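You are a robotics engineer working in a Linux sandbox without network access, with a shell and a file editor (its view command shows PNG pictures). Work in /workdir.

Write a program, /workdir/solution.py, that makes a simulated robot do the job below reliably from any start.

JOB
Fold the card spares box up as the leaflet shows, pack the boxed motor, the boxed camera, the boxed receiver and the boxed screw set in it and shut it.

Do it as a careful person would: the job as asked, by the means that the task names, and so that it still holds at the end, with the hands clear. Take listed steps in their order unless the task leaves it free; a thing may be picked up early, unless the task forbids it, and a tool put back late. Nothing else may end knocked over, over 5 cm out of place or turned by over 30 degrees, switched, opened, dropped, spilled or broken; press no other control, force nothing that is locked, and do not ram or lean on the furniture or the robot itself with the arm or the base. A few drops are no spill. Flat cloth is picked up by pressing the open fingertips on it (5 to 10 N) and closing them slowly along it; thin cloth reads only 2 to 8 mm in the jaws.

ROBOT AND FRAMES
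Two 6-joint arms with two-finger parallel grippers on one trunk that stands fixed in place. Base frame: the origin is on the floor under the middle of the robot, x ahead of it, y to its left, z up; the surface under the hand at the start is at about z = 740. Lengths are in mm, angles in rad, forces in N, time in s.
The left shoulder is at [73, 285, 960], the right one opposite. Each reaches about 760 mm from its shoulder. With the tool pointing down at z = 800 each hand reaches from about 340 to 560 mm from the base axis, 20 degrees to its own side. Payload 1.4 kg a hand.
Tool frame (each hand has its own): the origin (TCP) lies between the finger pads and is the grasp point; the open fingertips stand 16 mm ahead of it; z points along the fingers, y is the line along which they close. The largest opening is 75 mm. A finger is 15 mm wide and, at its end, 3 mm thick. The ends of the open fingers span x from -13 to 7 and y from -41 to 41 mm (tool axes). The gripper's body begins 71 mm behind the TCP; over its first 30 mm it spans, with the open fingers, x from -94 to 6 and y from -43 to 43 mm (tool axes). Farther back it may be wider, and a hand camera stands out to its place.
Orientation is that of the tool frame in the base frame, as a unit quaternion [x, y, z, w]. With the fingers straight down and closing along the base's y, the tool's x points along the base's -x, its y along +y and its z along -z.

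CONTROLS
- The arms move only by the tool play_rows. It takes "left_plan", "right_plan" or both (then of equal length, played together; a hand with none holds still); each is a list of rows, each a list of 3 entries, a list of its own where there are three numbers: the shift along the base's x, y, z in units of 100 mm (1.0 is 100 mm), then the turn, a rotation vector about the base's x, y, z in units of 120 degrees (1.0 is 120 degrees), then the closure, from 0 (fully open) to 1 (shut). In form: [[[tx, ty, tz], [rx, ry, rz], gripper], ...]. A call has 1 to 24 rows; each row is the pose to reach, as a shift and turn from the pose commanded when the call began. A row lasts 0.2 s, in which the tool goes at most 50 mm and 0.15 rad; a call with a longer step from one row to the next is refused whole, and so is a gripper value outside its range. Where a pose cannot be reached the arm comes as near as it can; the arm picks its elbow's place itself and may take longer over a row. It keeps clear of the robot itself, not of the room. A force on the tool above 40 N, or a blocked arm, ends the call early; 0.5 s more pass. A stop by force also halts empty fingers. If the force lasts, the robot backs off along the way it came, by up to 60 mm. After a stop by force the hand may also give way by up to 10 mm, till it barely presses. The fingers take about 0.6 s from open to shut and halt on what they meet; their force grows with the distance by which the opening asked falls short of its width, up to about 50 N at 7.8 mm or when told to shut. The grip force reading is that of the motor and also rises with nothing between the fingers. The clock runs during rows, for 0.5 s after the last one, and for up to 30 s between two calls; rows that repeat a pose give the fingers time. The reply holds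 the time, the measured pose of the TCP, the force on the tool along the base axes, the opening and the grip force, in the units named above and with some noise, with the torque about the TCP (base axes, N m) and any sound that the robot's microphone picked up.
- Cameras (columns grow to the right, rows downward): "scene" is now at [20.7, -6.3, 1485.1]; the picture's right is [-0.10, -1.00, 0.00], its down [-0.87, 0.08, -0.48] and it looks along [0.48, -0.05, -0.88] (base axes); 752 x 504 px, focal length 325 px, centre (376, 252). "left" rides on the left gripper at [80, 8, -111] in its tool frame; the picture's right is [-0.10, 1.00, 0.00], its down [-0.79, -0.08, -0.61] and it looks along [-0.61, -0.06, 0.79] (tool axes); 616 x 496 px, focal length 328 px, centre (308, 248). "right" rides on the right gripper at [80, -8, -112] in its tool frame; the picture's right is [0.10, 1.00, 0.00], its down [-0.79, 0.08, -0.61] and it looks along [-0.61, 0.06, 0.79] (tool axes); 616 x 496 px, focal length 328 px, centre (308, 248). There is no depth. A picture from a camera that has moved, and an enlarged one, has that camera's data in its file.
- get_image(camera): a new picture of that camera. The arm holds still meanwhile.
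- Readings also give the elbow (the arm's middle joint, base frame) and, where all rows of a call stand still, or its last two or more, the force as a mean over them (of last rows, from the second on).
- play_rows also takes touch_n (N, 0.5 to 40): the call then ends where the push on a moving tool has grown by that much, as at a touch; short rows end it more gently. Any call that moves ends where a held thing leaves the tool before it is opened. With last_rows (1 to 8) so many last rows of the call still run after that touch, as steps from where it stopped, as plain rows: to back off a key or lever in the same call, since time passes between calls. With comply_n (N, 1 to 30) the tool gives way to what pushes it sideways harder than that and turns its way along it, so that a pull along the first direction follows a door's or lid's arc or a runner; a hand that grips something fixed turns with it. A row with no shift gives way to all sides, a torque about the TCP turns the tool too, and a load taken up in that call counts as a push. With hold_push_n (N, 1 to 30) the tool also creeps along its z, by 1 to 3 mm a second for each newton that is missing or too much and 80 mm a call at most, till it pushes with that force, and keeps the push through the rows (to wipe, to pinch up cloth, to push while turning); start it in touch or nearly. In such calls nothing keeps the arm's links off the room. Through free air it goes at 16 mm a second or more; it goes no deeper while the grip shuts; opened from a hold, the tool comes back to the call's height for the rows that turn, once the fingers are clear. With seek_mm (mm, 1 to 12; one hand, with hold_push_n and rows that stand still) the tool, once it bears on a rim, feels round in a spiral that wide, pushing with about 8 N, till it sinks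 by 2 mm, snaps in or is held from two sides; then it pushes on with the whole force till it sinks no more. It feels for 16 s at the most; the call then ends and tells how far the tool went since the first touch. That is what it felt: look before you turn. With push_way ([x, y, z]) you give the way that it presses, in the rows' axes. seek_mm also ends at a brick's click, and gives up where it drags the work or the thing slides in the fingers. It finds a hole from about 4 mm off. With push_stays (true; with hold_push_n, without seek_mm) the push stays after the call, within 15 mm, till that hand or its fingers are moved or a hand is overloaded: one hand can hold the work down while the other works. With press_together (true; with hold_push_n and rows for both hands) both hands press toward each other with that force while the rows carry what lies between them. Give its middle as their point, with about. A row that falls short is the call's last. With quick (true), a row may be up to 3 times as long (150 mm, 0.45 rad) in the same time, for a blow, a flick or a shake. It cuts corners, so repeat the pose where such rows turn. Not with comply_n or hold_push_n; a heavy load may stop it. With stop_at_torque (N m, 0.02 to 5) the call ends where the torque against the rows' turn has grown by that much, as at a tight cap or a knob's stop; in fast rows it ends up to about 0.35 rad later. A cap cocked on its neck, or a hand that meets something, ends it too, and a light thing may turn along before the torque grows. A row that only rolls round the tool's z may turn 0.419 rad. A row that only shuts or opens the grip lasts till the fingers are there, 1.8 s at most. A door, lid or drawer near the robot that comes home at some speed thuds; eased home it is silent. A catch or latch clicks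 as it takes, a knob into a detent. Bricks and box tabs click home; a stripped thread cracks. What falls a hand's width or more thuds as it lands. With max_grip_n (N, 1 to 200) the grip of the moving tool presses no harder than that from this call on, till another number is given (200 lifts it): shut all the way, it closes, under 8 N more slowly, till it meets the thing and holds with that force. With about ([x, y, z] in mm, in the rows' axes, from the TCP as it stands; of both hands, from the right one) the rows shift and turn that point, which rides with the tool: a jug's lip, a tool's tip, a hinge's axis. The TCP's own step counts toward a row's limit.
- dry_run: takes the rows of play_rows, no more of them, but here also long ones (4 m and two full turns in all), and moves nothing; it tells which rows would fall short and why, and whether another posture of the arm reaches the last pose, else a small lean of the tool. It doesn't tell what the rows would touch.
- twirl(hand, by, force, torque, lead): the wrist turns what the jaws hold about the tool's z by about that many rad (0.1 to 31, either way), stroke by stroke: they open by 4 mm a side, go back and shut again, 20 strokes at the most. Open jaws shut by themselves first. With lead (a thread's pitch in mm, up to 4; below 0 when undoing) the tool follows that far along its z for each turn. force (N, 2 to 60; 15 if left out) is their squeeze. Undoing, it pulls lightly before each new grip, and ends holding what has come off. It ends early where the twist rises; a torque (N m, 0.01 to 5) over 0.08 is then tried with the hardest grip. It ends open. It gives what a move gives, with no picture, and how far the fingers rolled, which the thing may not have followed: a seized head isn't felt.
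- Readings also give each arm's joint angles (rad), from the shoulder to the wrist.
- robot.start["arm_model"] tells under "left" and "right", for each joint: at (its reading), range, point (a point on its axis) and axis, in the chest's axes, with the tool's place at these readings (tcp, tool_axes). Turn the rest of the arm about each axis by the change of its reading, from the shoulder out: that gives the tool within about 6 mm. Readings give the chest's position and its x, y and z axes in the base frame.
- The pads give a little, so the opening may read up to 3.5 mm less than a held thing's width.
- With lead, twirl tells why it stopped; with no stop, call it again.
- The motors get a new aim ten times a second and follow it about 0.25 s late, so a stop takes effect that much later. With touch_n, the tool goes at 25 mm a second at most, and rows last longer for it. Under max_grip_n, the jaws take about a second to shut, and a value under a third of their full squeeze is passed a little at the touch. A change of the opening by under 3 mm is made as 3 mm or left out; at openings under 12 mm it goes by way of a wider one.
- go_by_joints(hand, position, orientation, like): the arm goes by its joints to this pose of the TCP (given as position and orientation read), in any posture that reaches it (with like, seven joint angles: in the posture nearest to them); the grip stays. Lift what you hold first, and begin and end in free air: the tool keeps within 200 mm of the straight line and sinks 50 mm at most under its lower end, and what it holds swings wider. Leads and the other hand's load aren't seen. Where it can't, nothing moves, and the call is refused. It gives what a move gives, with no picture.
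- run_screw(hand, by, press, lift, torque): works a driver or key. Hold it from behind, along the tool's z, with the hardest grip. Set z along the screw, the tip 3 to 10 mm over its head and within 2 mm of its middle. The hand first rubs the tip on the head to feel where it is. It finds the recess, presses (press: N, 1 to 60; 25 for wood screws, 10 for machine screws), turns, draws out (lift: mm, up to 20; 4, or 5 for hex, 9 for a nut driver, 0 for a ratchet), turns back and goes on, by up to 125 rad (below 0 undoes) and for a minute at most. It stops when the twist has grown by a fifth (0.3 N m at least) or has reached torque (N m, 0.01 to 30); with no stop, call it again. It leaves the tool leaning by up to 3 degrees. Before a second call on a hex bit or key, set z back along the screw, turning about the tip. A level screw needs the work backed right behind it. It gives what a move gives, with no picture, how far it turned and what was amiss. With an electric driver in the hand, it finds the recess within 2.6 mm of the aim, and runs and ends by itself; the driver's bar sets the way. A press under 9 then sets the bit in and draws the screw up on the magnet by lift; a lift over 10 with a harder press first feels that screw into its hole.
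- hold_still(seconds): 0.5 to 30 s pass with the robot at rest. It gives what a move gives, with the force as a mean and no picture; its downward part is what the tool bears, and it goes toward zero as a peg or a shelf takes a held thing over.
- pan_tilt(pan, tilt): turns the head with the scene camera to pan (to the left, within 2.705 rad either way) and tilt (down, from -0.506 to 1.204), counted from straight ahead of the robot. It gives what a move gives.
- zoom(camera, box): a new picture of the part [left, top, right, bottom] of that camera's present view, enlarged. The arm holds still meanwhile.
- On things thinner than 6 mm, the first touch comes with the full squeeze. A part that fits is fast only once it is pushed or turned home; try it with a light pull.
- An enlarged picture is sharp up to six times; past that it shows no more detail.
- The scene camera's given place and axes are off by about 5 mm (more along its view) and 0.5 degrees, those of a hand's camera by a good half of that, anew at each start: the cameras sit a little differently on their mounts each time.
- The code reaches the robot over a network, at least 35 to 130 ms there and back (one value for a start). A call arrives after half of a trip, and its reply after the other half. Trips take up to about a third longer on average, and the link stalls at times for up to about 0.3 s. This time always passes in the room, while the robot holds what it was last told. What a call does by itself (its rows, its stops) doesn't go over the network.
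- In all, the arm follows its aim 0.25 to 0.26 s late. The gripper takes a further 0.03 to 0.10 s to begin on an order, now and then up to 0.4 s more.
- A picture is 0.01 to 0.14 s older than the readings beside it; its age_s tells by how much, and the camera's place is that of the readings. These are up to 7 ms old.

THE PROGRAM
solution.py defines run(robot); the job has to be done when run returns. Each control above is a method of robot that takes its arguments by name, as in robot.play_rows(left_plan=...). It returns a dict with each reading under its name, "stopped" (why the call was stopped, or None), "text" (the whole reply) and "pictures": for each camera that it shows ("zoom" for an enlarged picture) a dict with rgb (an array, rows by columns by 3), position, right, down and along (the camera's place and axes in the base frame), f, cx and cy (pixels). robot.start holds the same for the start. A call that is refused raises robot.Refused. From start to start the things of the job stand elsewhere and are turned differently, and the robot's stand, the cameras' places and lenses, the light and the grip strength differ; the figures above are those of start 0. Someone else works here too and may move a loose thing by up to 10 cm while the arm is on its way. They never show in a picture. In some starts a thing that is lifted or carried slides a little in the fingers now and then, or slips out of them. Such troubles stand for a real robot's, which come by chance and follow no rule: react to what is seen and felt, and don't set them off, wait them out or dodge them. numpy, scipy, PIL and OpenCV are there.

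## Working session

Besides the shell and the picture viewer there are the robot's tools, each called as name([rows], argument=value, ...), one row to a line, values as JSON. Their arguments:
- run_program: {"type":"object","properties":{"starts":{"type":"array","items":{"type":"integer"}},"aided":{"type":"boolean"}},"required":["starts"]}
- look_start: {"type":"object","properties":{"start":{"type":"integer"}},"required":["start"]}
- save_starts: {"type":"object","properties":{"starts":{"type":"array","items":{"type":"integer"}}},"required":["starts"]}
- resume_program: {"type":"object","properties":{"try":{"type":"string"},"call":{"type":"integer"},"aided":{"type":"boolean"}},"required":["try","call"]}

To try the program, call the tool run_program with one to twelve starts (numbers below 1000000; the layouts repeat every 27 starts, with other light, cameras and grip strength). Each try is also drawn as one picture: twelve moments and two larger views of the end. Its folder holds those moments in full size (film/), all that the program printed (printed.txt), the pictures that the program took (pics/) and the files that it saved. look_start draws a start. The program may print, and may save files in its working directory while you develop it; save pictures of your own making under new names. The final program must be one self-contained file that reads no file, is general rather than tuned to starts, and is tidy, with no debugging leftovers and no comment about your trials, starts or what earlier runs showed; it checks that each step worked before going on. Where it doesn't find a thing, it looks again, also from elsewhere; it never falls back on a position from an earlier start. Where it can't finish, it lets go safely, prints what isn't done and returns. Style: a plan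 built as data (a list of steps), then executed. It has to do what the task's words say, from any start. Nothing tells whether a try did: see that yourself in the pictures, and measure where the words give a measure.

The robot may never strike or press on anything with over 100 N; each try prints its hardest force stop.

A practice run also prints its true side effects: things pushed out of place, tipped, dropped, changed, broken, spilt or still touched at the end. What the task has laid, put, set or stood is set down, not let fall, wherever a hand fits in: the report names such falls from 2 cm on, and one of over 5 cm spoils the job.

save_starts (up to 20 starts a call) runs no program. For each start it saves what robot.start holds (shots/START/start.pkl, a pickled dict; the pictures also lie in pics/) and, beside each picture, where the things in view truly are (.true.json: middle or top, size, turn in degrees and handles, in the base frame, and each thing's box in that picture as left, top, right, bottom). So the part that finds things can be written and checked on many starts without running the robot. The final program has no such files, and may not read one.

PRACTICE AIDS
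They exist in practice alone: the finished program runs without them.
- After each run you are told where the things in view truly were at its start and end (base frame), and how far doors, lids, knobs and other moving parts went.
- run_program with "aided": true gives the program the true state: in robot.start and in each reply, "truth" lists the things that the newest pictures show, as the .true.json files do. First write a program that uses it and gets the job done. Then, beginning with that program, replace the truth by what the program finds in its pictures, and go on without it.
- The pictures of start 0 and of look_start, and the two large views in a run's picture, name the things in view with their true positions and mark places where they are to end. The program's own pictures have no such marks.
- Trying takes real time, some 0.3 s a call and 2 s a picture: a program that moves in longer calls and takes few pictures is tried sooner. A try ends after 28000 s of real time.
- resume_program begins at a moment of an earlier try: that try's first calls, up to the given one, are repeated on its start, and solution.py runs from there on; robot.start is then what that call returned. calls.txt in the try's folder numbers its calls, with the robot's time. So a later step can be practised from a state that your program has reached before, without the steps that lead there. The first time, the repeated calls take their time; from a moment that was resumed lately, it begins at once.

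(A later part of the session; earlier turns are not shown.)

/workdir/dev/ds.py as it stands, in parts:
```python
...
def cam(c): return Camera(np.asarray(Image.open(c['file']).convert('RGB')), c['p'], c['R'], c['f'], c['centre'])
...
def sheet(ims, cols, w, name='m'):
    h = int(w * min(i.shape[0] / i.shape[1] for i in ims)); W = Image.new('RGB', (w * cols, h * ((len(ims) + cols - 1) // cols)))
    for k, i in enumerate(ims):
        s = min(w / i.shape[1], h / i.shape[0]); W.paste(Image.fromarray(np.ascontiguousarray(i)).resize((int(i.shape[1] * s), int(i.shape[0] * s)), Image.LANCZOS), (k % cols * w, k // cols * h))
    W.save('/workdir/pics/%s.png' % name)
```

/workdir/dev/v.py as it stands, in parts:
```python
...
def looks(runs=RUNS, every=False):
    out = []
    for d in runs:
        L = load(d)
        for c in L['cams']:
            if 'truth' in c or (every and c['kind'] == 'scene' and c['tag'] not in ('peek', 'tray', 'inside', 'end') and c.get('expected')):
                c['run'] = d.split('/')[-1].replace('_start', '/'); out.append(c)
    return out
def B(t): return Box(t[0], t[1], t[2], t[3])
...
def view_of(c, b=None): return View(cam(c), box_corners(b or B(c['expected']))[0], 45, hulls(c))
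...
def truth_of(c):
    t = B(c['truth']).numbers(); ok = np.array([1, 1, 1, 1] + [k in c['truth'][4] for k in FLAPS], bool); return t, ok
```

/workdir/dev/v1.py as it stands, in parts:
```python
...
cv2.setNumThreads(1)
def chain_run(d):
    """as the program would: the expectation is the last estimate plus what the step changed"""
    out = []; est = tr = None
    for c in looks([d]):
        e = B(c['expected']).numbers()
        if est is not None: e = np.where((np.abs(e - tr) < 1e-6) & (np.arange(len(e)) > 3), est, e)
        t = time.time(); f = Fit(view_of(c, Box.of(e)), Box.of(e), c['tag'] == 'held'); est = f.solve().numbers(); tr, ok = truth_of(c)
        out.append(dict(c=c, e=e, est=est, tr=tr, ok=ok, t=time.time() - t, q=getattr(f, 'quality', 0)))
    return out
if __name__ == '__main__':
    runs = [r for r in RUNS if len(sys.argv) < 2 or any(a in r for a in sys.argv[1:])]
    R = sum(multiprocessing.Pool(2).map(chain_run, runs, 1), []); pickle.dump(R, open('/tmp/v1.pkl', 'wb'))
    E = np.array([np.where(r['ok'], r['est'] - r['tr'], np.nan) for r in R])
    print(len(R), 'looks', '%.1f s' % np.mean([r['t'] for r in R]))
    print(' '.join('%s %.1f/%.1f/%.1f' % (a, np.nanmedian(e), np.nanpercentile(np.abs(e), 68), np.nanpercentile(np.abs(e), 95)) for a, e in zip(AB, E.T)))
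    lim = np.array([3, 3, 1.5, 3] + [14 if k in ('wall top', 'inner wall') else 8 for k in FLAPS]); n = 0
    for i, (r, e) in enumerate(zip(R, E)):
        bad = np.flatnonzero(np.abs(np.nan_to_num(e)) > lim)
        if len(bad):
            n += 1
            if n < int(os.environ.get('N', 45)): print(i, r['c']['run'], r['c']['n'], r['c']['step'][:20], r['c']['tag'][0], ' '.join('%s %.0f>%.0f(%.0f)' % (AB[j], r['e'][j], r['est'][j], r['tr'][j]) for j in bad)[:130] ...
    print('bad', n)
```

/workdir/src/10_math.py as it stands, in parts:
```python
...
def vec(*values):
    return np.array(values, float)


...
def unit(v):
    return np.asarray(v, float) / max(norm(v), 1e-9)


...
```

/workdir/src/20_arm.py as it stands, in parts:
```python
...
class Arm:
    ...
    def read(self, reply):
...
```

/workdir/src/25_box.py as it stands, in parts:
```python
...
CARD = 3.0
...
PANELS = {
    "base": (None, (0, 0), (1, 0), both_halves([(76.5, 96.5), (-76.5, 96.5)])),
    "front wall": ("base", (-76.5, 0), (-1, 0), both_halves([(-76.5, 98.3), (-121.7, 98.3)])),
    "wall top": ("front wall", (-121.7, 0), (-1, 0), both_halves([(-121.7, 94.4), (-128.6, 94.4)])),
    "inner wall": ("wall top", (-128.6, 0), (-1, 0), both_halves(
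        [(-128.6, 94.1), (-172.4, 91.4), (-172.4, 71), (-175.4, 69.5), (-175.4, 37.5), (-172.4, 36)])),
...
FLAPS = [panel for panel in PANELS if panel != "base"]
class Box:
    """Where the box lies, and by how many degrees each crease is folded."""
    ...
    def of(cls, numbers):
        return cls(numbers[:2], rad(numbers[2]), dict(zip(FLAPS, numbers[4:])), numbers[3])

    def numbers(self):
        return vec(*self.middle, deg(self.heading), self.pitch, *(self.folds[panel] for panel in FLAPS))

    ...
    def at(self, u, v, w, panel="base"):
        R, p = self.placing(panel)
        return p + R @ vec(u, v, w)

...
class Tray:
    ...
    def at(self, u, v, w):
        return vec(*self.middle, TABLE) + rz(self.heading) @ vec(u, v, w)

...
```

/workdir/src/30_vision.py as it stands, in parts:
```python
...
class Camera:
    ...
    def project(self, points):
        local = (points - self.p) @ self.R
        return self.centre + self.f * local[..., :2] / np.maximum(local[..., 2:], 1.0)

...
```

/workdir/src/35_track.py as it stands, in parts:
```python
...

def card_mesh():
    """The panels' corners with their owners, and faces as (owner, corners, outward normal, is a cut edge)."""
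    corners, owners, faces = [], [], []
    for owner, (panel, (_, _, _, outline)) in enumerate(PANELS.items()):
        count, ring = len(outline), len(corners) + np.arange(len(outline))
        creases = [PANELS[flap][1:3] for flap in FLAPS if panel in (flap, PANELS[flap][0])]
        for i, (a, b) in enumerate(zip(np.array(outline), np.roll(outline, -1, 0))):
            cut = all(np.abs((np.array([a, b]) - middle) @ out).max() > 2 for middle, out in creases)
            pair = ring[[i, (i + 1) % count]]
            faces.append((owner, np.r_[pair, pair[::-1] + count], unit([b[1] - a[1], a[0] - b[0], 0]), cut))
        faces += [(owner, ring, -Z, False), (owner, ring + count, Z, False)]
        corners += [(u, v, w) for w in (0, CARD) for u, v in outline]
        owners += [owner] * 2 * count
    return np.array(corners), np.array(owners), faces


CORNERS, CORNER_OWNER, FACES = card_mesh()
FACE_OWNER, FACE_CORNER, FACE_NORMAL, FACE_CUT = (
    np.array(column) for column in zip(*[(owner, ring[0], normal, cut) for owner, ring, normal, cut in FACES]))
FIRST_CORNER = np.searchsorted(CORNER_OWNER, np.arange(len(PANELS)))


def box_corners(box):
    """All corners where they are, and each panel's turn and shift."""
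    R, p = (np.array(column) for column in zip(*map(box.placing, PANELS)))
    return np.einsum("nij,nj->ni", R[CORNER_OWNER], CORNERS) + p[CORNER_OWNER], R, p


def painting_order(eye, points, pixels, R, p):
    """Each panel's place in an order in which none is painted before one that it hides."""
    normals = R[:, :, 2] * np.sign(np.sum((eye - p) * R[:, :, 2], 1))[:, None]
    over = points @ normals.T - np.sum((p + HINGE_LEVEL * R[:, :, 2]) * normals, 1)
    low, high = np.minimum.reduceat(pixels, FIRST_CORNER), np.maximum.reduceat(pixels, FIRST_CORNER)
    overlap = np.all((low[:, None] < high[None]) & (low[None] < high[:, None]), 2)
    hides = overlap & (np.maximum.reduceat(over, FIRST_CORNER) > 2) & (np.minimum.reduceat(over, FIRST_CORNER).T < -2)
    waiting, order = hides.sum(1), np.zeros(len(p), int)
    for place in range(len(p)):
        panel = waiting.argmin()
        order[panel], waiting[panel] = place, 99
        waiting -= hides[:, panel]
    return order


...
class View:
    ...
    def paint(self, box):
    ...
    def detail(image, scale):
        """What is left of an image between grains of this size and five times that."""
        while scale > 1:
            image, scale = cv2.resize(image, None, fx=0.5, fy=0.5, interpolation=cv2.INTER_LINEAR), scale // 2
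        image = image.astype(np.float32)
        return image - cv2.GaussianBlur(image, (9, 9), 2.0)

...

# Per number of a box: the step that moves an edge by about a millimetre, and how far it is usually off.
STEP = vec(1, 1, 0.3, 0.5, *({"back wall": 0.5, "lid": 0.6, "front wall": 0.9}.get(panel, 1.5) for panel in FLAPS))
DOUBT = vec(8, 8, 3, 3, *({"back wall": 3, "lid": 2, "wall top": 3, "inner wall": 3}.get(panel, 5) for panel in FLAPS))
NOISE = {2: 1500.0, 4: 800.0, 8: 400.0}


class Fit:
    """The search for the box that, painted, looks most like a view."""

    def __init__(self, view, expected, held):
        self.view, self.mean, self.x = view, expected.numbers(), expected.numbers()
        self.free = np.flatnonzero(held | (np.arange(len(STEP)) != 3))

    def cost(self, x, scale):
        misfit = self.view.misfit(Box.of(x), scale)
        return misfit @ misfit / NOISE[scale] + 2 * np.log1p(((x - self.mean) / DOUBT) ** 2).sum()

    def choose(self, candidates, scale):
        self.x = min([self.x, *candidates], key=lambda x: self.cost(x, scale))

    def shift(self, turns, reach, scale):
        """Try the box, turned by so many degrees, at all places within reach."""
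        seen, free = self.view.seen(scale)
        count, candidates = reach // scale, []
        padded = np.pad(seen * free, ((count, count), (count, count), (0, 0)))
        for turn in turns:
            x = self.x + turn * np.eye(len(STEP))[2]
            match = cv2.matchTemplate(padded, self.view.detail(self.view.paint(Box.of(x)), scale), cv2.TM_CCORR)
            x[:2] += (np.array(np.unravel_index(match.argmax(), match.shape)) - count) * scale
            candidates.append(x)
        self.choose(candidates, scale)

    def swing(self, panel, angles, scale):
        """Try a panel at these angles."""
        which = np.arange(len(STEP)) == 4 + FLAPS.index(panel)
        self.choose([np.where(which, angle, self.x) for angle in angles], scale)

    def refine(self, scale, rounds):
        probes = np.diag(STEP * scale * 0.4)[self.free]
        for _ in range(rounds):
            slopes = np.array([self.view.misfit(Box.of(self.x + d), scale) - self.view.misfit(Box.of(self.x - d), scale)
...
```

View /workdir/pics/m.png

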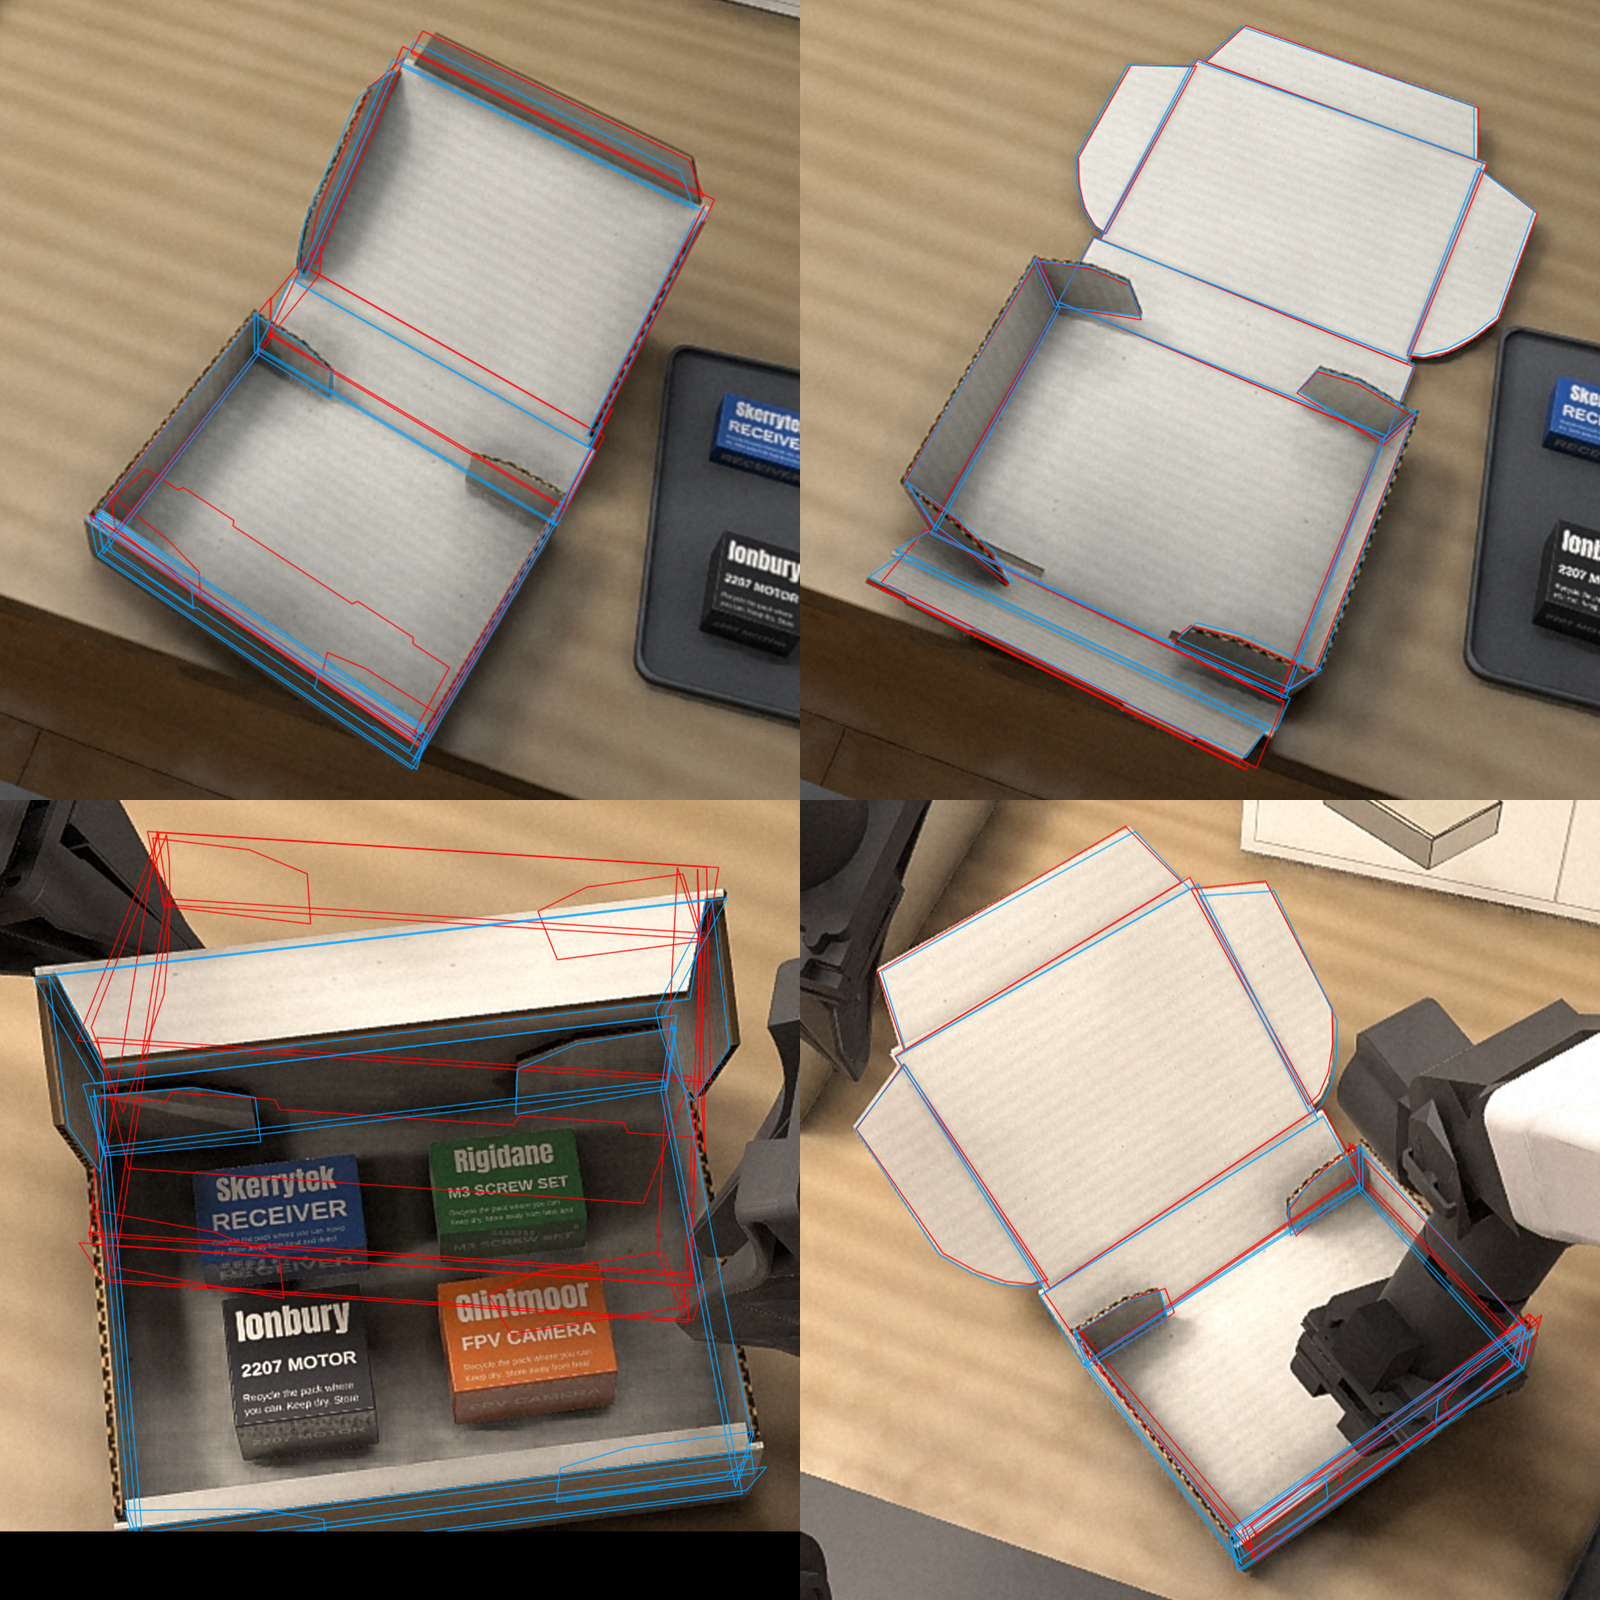

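```bash
cd /workdir && python3 - <<'E'
exec(open('/workdir/dev/v.py').read())
ims=[]
for run,i in (('058/058_start29',10),('058/058_start14',10),('058/058_start35',10),('058/058_start29',22),('058/058_start29',30),('058/058_start14',27)):
    c=looks(['/workdir/keep/'+run])[i]; b=B(c['truth']); k=cam(c)
    if i==22: print({k:v for k,v in c['T']['front wall'].items()}, c['T']['card spares box'], c['T']['lid'])
    print(c['step'],c['n'],np.round(b.numbers()),len(c['truth'][4]))
    z=4*1000/k.f
    for uv in ((-70,88,30),(80,85,30)):
        m=k.project(b.at(*uv)); M=np.array([[z*1.3,0,200-z*1.3*(m[0]-.5)],[0,z*1.3,200-z*1.3*(m[1]-.5)]])
        im=cv2.warpAffine(k.rgb,M,(400,400),flags=cv2.INTER_CUBIC); px=(k.project(box_corners(b)[0])-.5)@M[:,:2].T+M[:,2]
        for o,ring,n,cut in FACES:
            nm=list(PANELS)[o]
            if (n[2]<-.5 and nm in('front wall','wall top','left side','left back ear','back wall','lid')) or (n[2]>.5 and nm in('left side','left back ear')): cv2.polylines(im,[np.round(16*px[ring]).astype(np.int32)],True,(255,0,0) if n[2]<0 else (0,160,255),1,cv2.LINE_AA,4)
        ims.append(im)
sheet(ims,4,480)
E
```

```text
roll the inner wall over 0 267 [393. 108.  -9.   0.  90.  77. 102.   3.   0.   0.  90.  90.  84.   0.  89.  90.  72.   0.] 9
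roll the inner wall over 0 283 [389. 115.  -8.   0.  89.  82.  97.   3.   0.   0.  90.  90.  86.   0.  85.  90.  72.   0.] 8
raise the front wall 0 250 [381. 156.  -7.   0.  52.   1.   2.   5.   0.   0.  71.  74.  84.   0.  75.  85.  72.   0.] 9
{'name': 'card spares box front wall', 'centre': [282.0, 119.0, 764.0], 'moves': 'turns', 'axis': [0.26, 0.97, 0.0], 'pivot': [282.0, 119.0, 741.0], 'now': 89.5, 'shut_open': [90.0, 0.0], 'n': 484} {'name': 'card spares box', 'centre': [356.0, 99.0, 741.0], 'size': [193.0, 153.0, 3.0], 'yaw': -105.0, 'tilt': 0, 'foot_top_z': [740.0, 743.0], 'n': 484} {'name': 'card spares box lid', 'centre': [508.0, 85.0, 823.0], 'moves': 'turns', 'axis': [-0.1, -1.0, 0.0], 'pivot': [457.0, 90.0, 773.0], 'now': 0.5, 'shut_open': [90.0, 0.0], 'n': 478}
stand the lid up again 0 484 [359. 107. -15.   0.  90.  78. 101.  41.   8.  62.  90.  90.  92.  89.  89.  90.  93.  88.] 9
press the front wall home 0 628 [372. 112.   5.   0.  89.  94.  86.  90.  94.  84.  90.  90.  89.  88.  89.  90.  89.  88.] 9
shut the lid 0 581 [370. 119.   5.   0.  90.  78. 101.  90.  28.  56.  90.  90.  86.  88.  90.  90.  92.  88.] 10
```

View /workdir/pics/m.png

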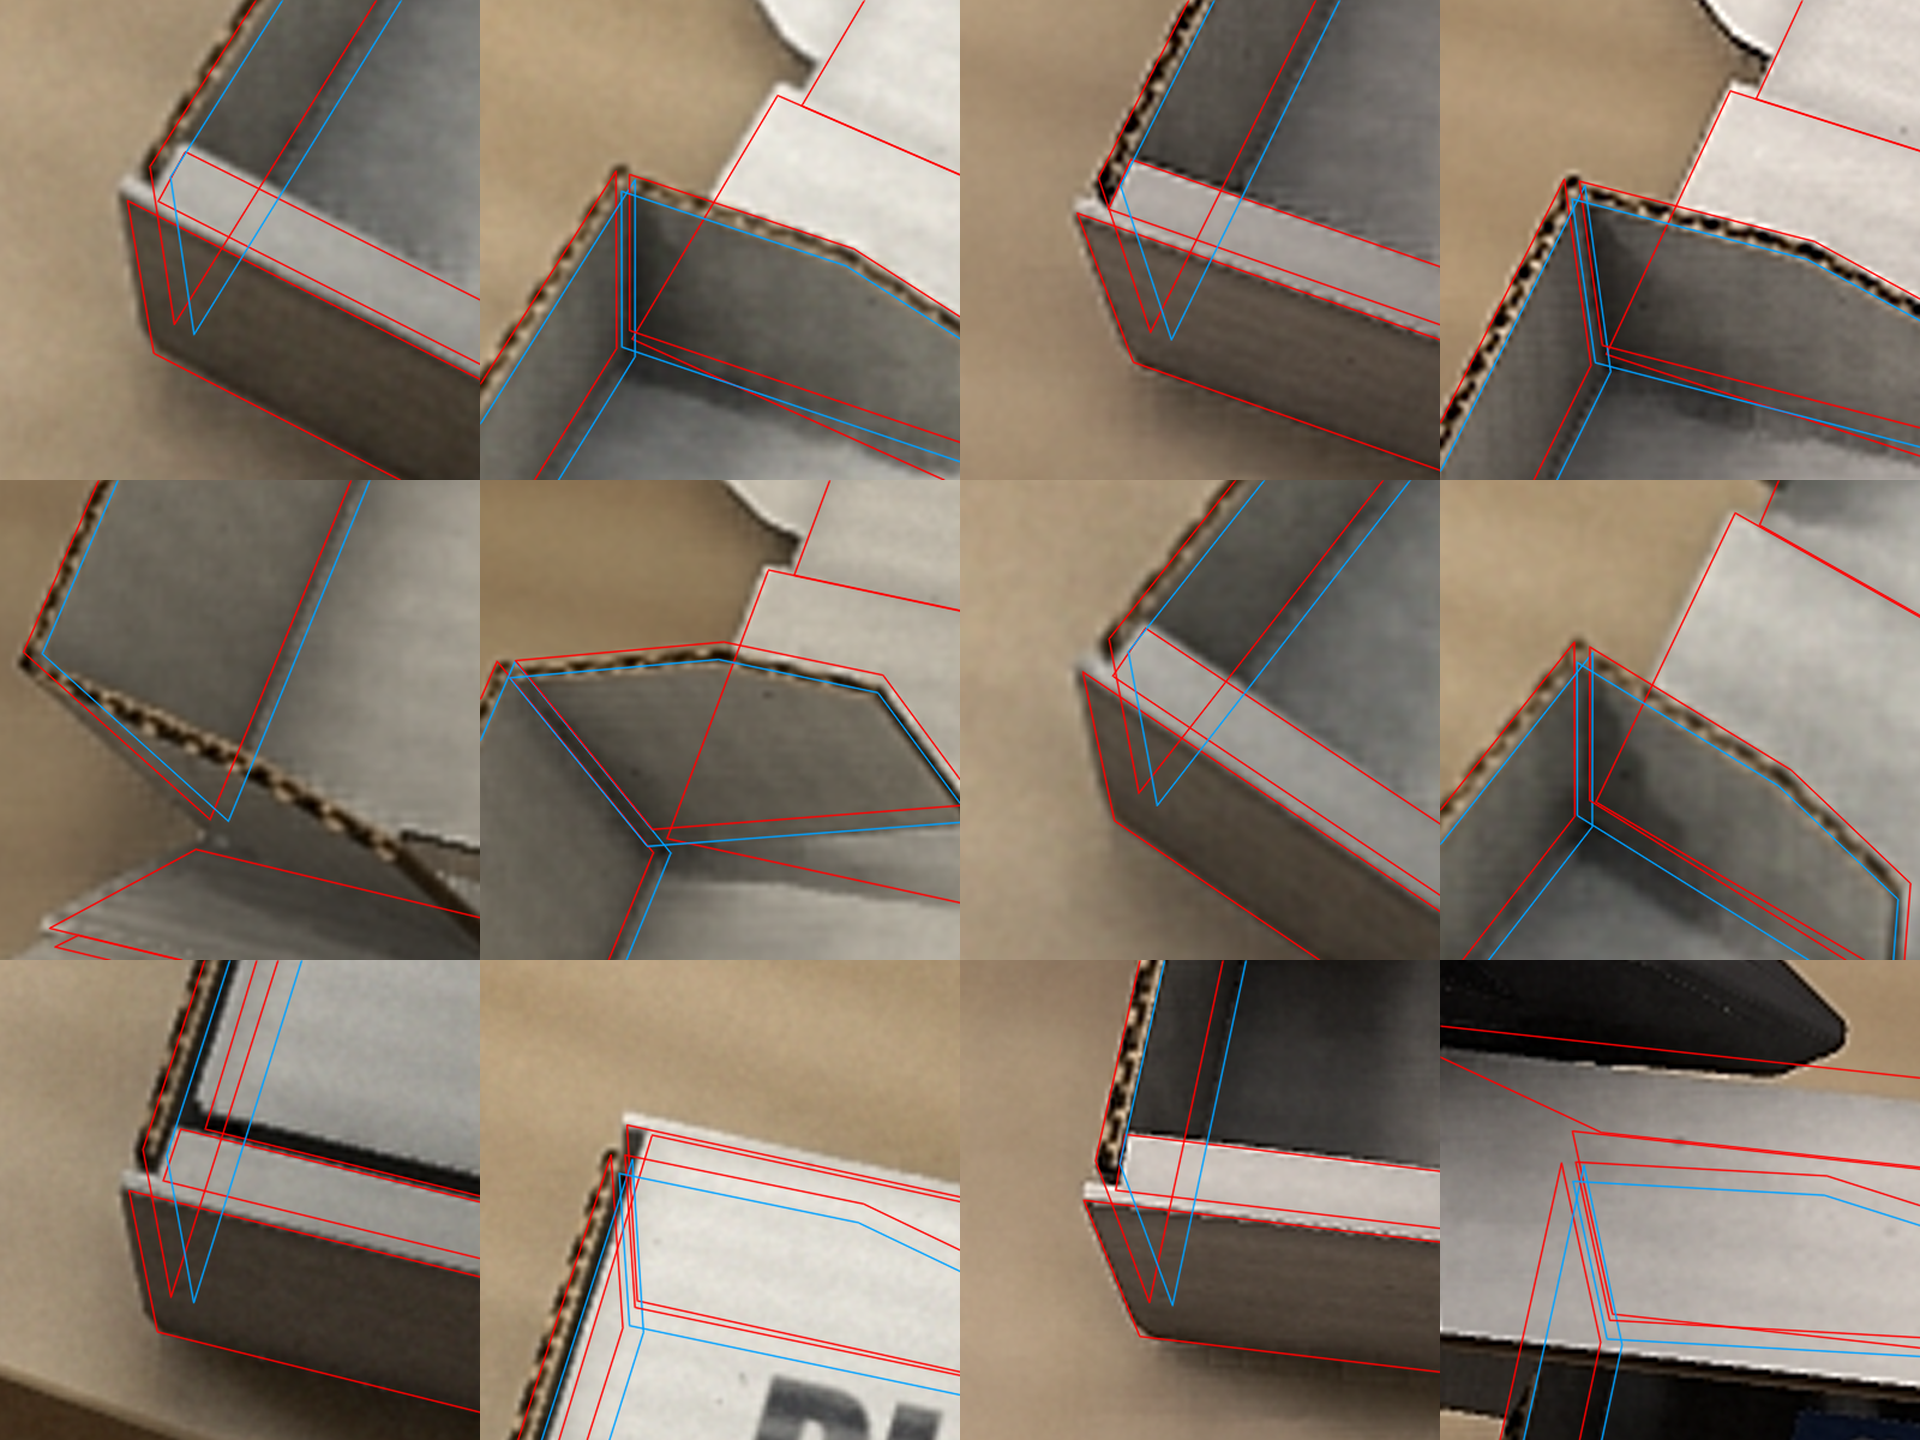

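```bash
cd /workdir && python3 - <<'E'
p='src/35_track.py'; s=open(p).read()
old=s[s.index('def card_mesh'):s.index('CORNERS, CORNER_OWNER')]
new='''def card_mesh():
    """The panels' corners with their owners, and faces as (owner, corners, outward normal, is a cut edge)."""
    corners, owners, faces = [], [], []
    for owner, (panel, (_, _, _, outline)) in enumerate(PANELS.items()):
        count, ring, grown = len(outline), len(corners) + np.arange(len(outline)), np.array(outline, float)
        creases = [PANELS[flap][1:3] for flap in FLAPS if panel in (flap, PANELS[flap][0])]
        for pair in np.c_[np.arange(count), np.roll(np.arange(count), -1)]:
            ends = np.array(outline)[pair]
            normal = np.cross(unit(vec(*ends[1] - ends[0], 0)), Z)
            if all(np.abs((ends - middle) @ out).max() > 2 for middle, out in creases):
                faces.append((owner, np.r_[ring[pair], ring[pair[::-1]] + count], normal, True))
                grown[pair] -= 0.4 * normal[:2]
            else:
                grown[pair] += 1.0 * normal[:2]
        faces += [(owner, ring, -Z, False), (owner, ring + count, Z, False)]
        corners += [(u, v, w) for w in (0, CARD) for u, v in grown]
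        owners += [owner] * 2 * count
    return np.array(corners), np.array(owners), faces


'''
s=s.replace(old,new).replace("FIRST_CORNER) > 2) & (np.minimum.reduceat(over, FIRST_CORNER).T < -2)","FIRST_CORNER) > 3) & (np.minimum.reduceat(over, FIRST_CORNER).T < -3)")
old=s[s.index('# Per number of a box'):]
new='''# Per number of a box: the step that moves an edge by about a millimetre, and how far it is usually off.
NUMBERS = ["x", "y", "heading", "pitch", *FLAPS]
STEP = vec(*({"x": 1, "y": 1, "heading": 0.3, "pitch": 0.5, "back wall": 0.5, "lid": 0.6, "front wall": 0.9}.get(name, 1.5)
             for name in NUMBERS))
DOUBT = vec(*({"x": 8, "y": 8, "heading": 3, "pitch": 3, "back wall": 3, "lid": 2, "wall top": 2, "inner wall": 2}.get(name, 5)
              for name in NUMBERS))
NOISE = {2: 1500.0, 4: 800.0, 8: 400.0}
LOCKED = {"front wall": 90, "wall top": 80, "inner wall": 100, "left side": 90, "right side": 90, "left front ear": 90, "right front ear": 90}


class Fit:
    """The search for the box that, painted, looks most like a view."""

    def __init__(self, view, expected, fixed):
        self.view, self.mean, self.x = view, expected.numbers(), expected.numbers()
        self.free = np.array([name not in fixed for name in NUMBERS])

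    def cost(self, x, scale):
        misfit = self.view.misfit(Box.of(x), scale)
        return misfit @ misfit / NOISE[scale] + 2 * np.log1p(((x - self.mean) / DOUBT) ** 2).sum()

    def choose(self, candidates, scale):
        self.x = min([self.x, *candidates], key=lambda x: self.cost(x, scale))

    def shift(self, turns, reach, scale):
        """Try the box, turned by so many degrees, at all places within reach."""
        seen, free = self.view.seen(scale)
        count, candidates = reach // scale, []
        padded = np.pad(seen * free, ((count, count), (count, count), (0, 0)))
        for turn in turns:
            x = self.x + turn * np.eye(len(NUMBERS))[2]
            match = cv2.matchTemplate(padded, self.view.detail(self.view.paint(Box.of(x)), scale), cv2.TM_CCORR)
            x[:2] += (np.array(np.unravel_index(match.argmax(), match.shape)) - count) * scale
            candidates.append(x)
        self.choose(candidates, scale)

    def swing(self, panel, scale):
        """Try a panel at all angles."""
        which = self.free & (np.array(NUMBERS) == panel)
        if which.any():
            low, high = (-15, 125) if "ear" in panel else (-2, 100)
            self.choose([np.where(which, angle, self.x) for angle in np.arange(low, high, STEP[which][0] * scale)], scale)

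    def refine(self, scale, rounds):
        probes = np.diag(STEP * scale * 0.4)[self.free]
        for _ in range(rounds):
            slopes = np.array([self.view.misfit(Box.of(self.x + d), scale) - self.view.misfit(Box.of(self.x - d), scale)
                               for d in probes]) / 2
            pull = 2 * probes / (DOUBT ** 2 + (self.x - self.mean) ** 2)
            curvature = slopes @ slopes.T / NOISE[scale] + pull @ probes.T
            slope = slopes @ self.view.misfit(Box.of(self.x), scale) / NOISE[scale] + pull @ (self.x - self.mean)
            step = -np.linalg.solve(curvature, slope) @ probes
            self.choose([self.x + share * step for share in (0.5, 1, 2, 4)], scale)

    def solve(self):
        self.shift((-8, -4, 0, 4, 8), 32, 4)
        self.refine(8, 1)
        self.refine(4, 2)
        for panel in FLAPS:
            if panel not in ("wall top", "inner wall"):
                self.swing(panel, 4)
        self.refine(4, 1)
        self.refine(2, 3)
        return Box.of(self.x)
'''
s=s.replace(old,new); open(p,'w').write(s)
p='dev/v1.py'; s=open(p).read()
old=s[s.index('def chain_run'):s.index("if __name__")]
new='''def chain_run(d):
    """as the program would: the expectation is the last estimate plus what the step changed"""
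    out = []; est = tr = None; I = NUMBERS.index
    for c in looks([d]):
        if c['run'].startswith('055') and c['step'].startswith(('shut', 'low')) and c['n'] > 600 or c['run'] == '058/36' and c['n'] > 290: break
        e = B(c['expected']).numbers(); st = c['step']
        if est is not None: e = np.where((np.abs(e - tr) < 1e-6) & (np.arange(len(e)) > 3), est, e)
        if st.startswith('raise the front') and e[I('front wall')] == 45: e[4:7] = 50, 1, 1
        if st.startswith(('raise the back', 'stand')) and c['tag'] == 'look': e[I('lid')] = 2
        if e[I('tuck')] == 62: e[I('tuck')] = 56
        tr, ok = truth_of(c); fixed = [] if c['tag'] == 'held' else ['pitch']
        if tr[I('wall top')] > 65 and tr[I('front wall')] > 85:
            for k, a in LOCKED.items(): e[I(k)] = a
            fixed += list(LOCKED); ok[[I('wall top'), I('inner wall')]] = False
        t = time.time(); f = Fit(view_of(c, Box.of(e)), Box.of(e), fixed); est = f.solve().numbers(); t = time.time() - t
        c0 = f.cost(est, 2); f.x = np.where(ok & f.free, tr, est); f.refine(2, 2)
        out.append(dict(c=c, e=e, est=est, tr=tr, ok=ok, t=t, q=f.cost(f.x, 2) - c0, alt=f.x))
        if (np.abs(est - tr) * ok)[:3].max() > 5: est = f.x
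    return out
'''
s=s.replace(old,new).replace("r['c']['tag'][0], ","r['c']['tag'][0], '%+.0f' % r['q'], "); open(p,'w').write(s)
E
export OMP_NUM_THREADS=1 OPENBLAS_NUM_THREADS=1; time python3 dev/v1.py 058_start29 055_start10 058_start35 058_start7 2>&1 | tail -60
```

```text
132 looks 0.9 s
x -1.2/1.4/2.6 y -0.2/0.8/1.3 hd 0.1/0.3/0.6 pitch 0.0/0.0/0.8 F 0.5/0.6/2.8 top -0.8/1.6/3.1 in 0.1/1.8/3.2 B -0.1/1.7/3.0 lid 2.0/2.9/38.2 tk 13.0/15.2/51.9 L 0.1/0.2/1.4 lfe 0.4/0.4/1.2 lbe -0.1/0.9/8.2 lw -0.3/1.4/17.5 R 0.6/1.0/1.8 rfe 0.4/0.4/1.9 rbe -0.4/1.2/43.3 rw -0.6/2.8/8.3
0 055/10 42  l +25 rfe 0>15(-0)
20 055/10 448 fold the left wing i h +14 x 350>343(347)
32 058/29 109 fold the right side  l +25 x 388>389(393)
35 058/29 167 fold the left back e l +48 x 393>390(393)
58 058/29 615 low l +16 tk 90>94(86) lbe 98>98(89)
59 058/29 628 press the front wall l +9 tk 94>99(84) lbe 98>98(89)
90 058/35 601 shut the lid 0 h +18 lbe 86>100(90)
91 058/35 635 low l -14 B 91>6(52) lid 90>90(52) tk 90>90(32) lw 88>65(89)
92 058/35 646 shut the lid 1 h +535 B 6>8(51) rbe 10>6(88)
93 058/35 658 shut the lid 1 h +546 pitch 0>3(0) lid 28>18(61) tk 92>81(33) rw 86>75(86)
94 058/35 692 low l +133 x 375>348(432) hd 12>4(-3) lid 90>83(51) tk 90>56(47) lbe 104>104(86) lw 97>66(89)
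95 058/35 702 shut the lid 2 h -13 rbe 6>7(92)
96 058/35 715 shut the lid 2 h +860 lid 28>27(61) tk 54>61(47)
97 058/35 749 low l -269 x 373>345(378) y 166>150(131) hd 12>13(-9) tk 90>43(57) lbe 100>100(84) lw 96>59(88)
98 058/35 762 press the front wall l +81 x 378>362(378) tk 61>70(57) lbe 100>99(84)
130 058/7 659 low l +30 tk 90>101(86) lbe 105>105(89)
131 058/7 672 press the front wall l +194 tk 101>102(84) lbe 105>105(89)
bad 17
real	1m8.292s
user	2m8.111s
sys	0m1.016s
```

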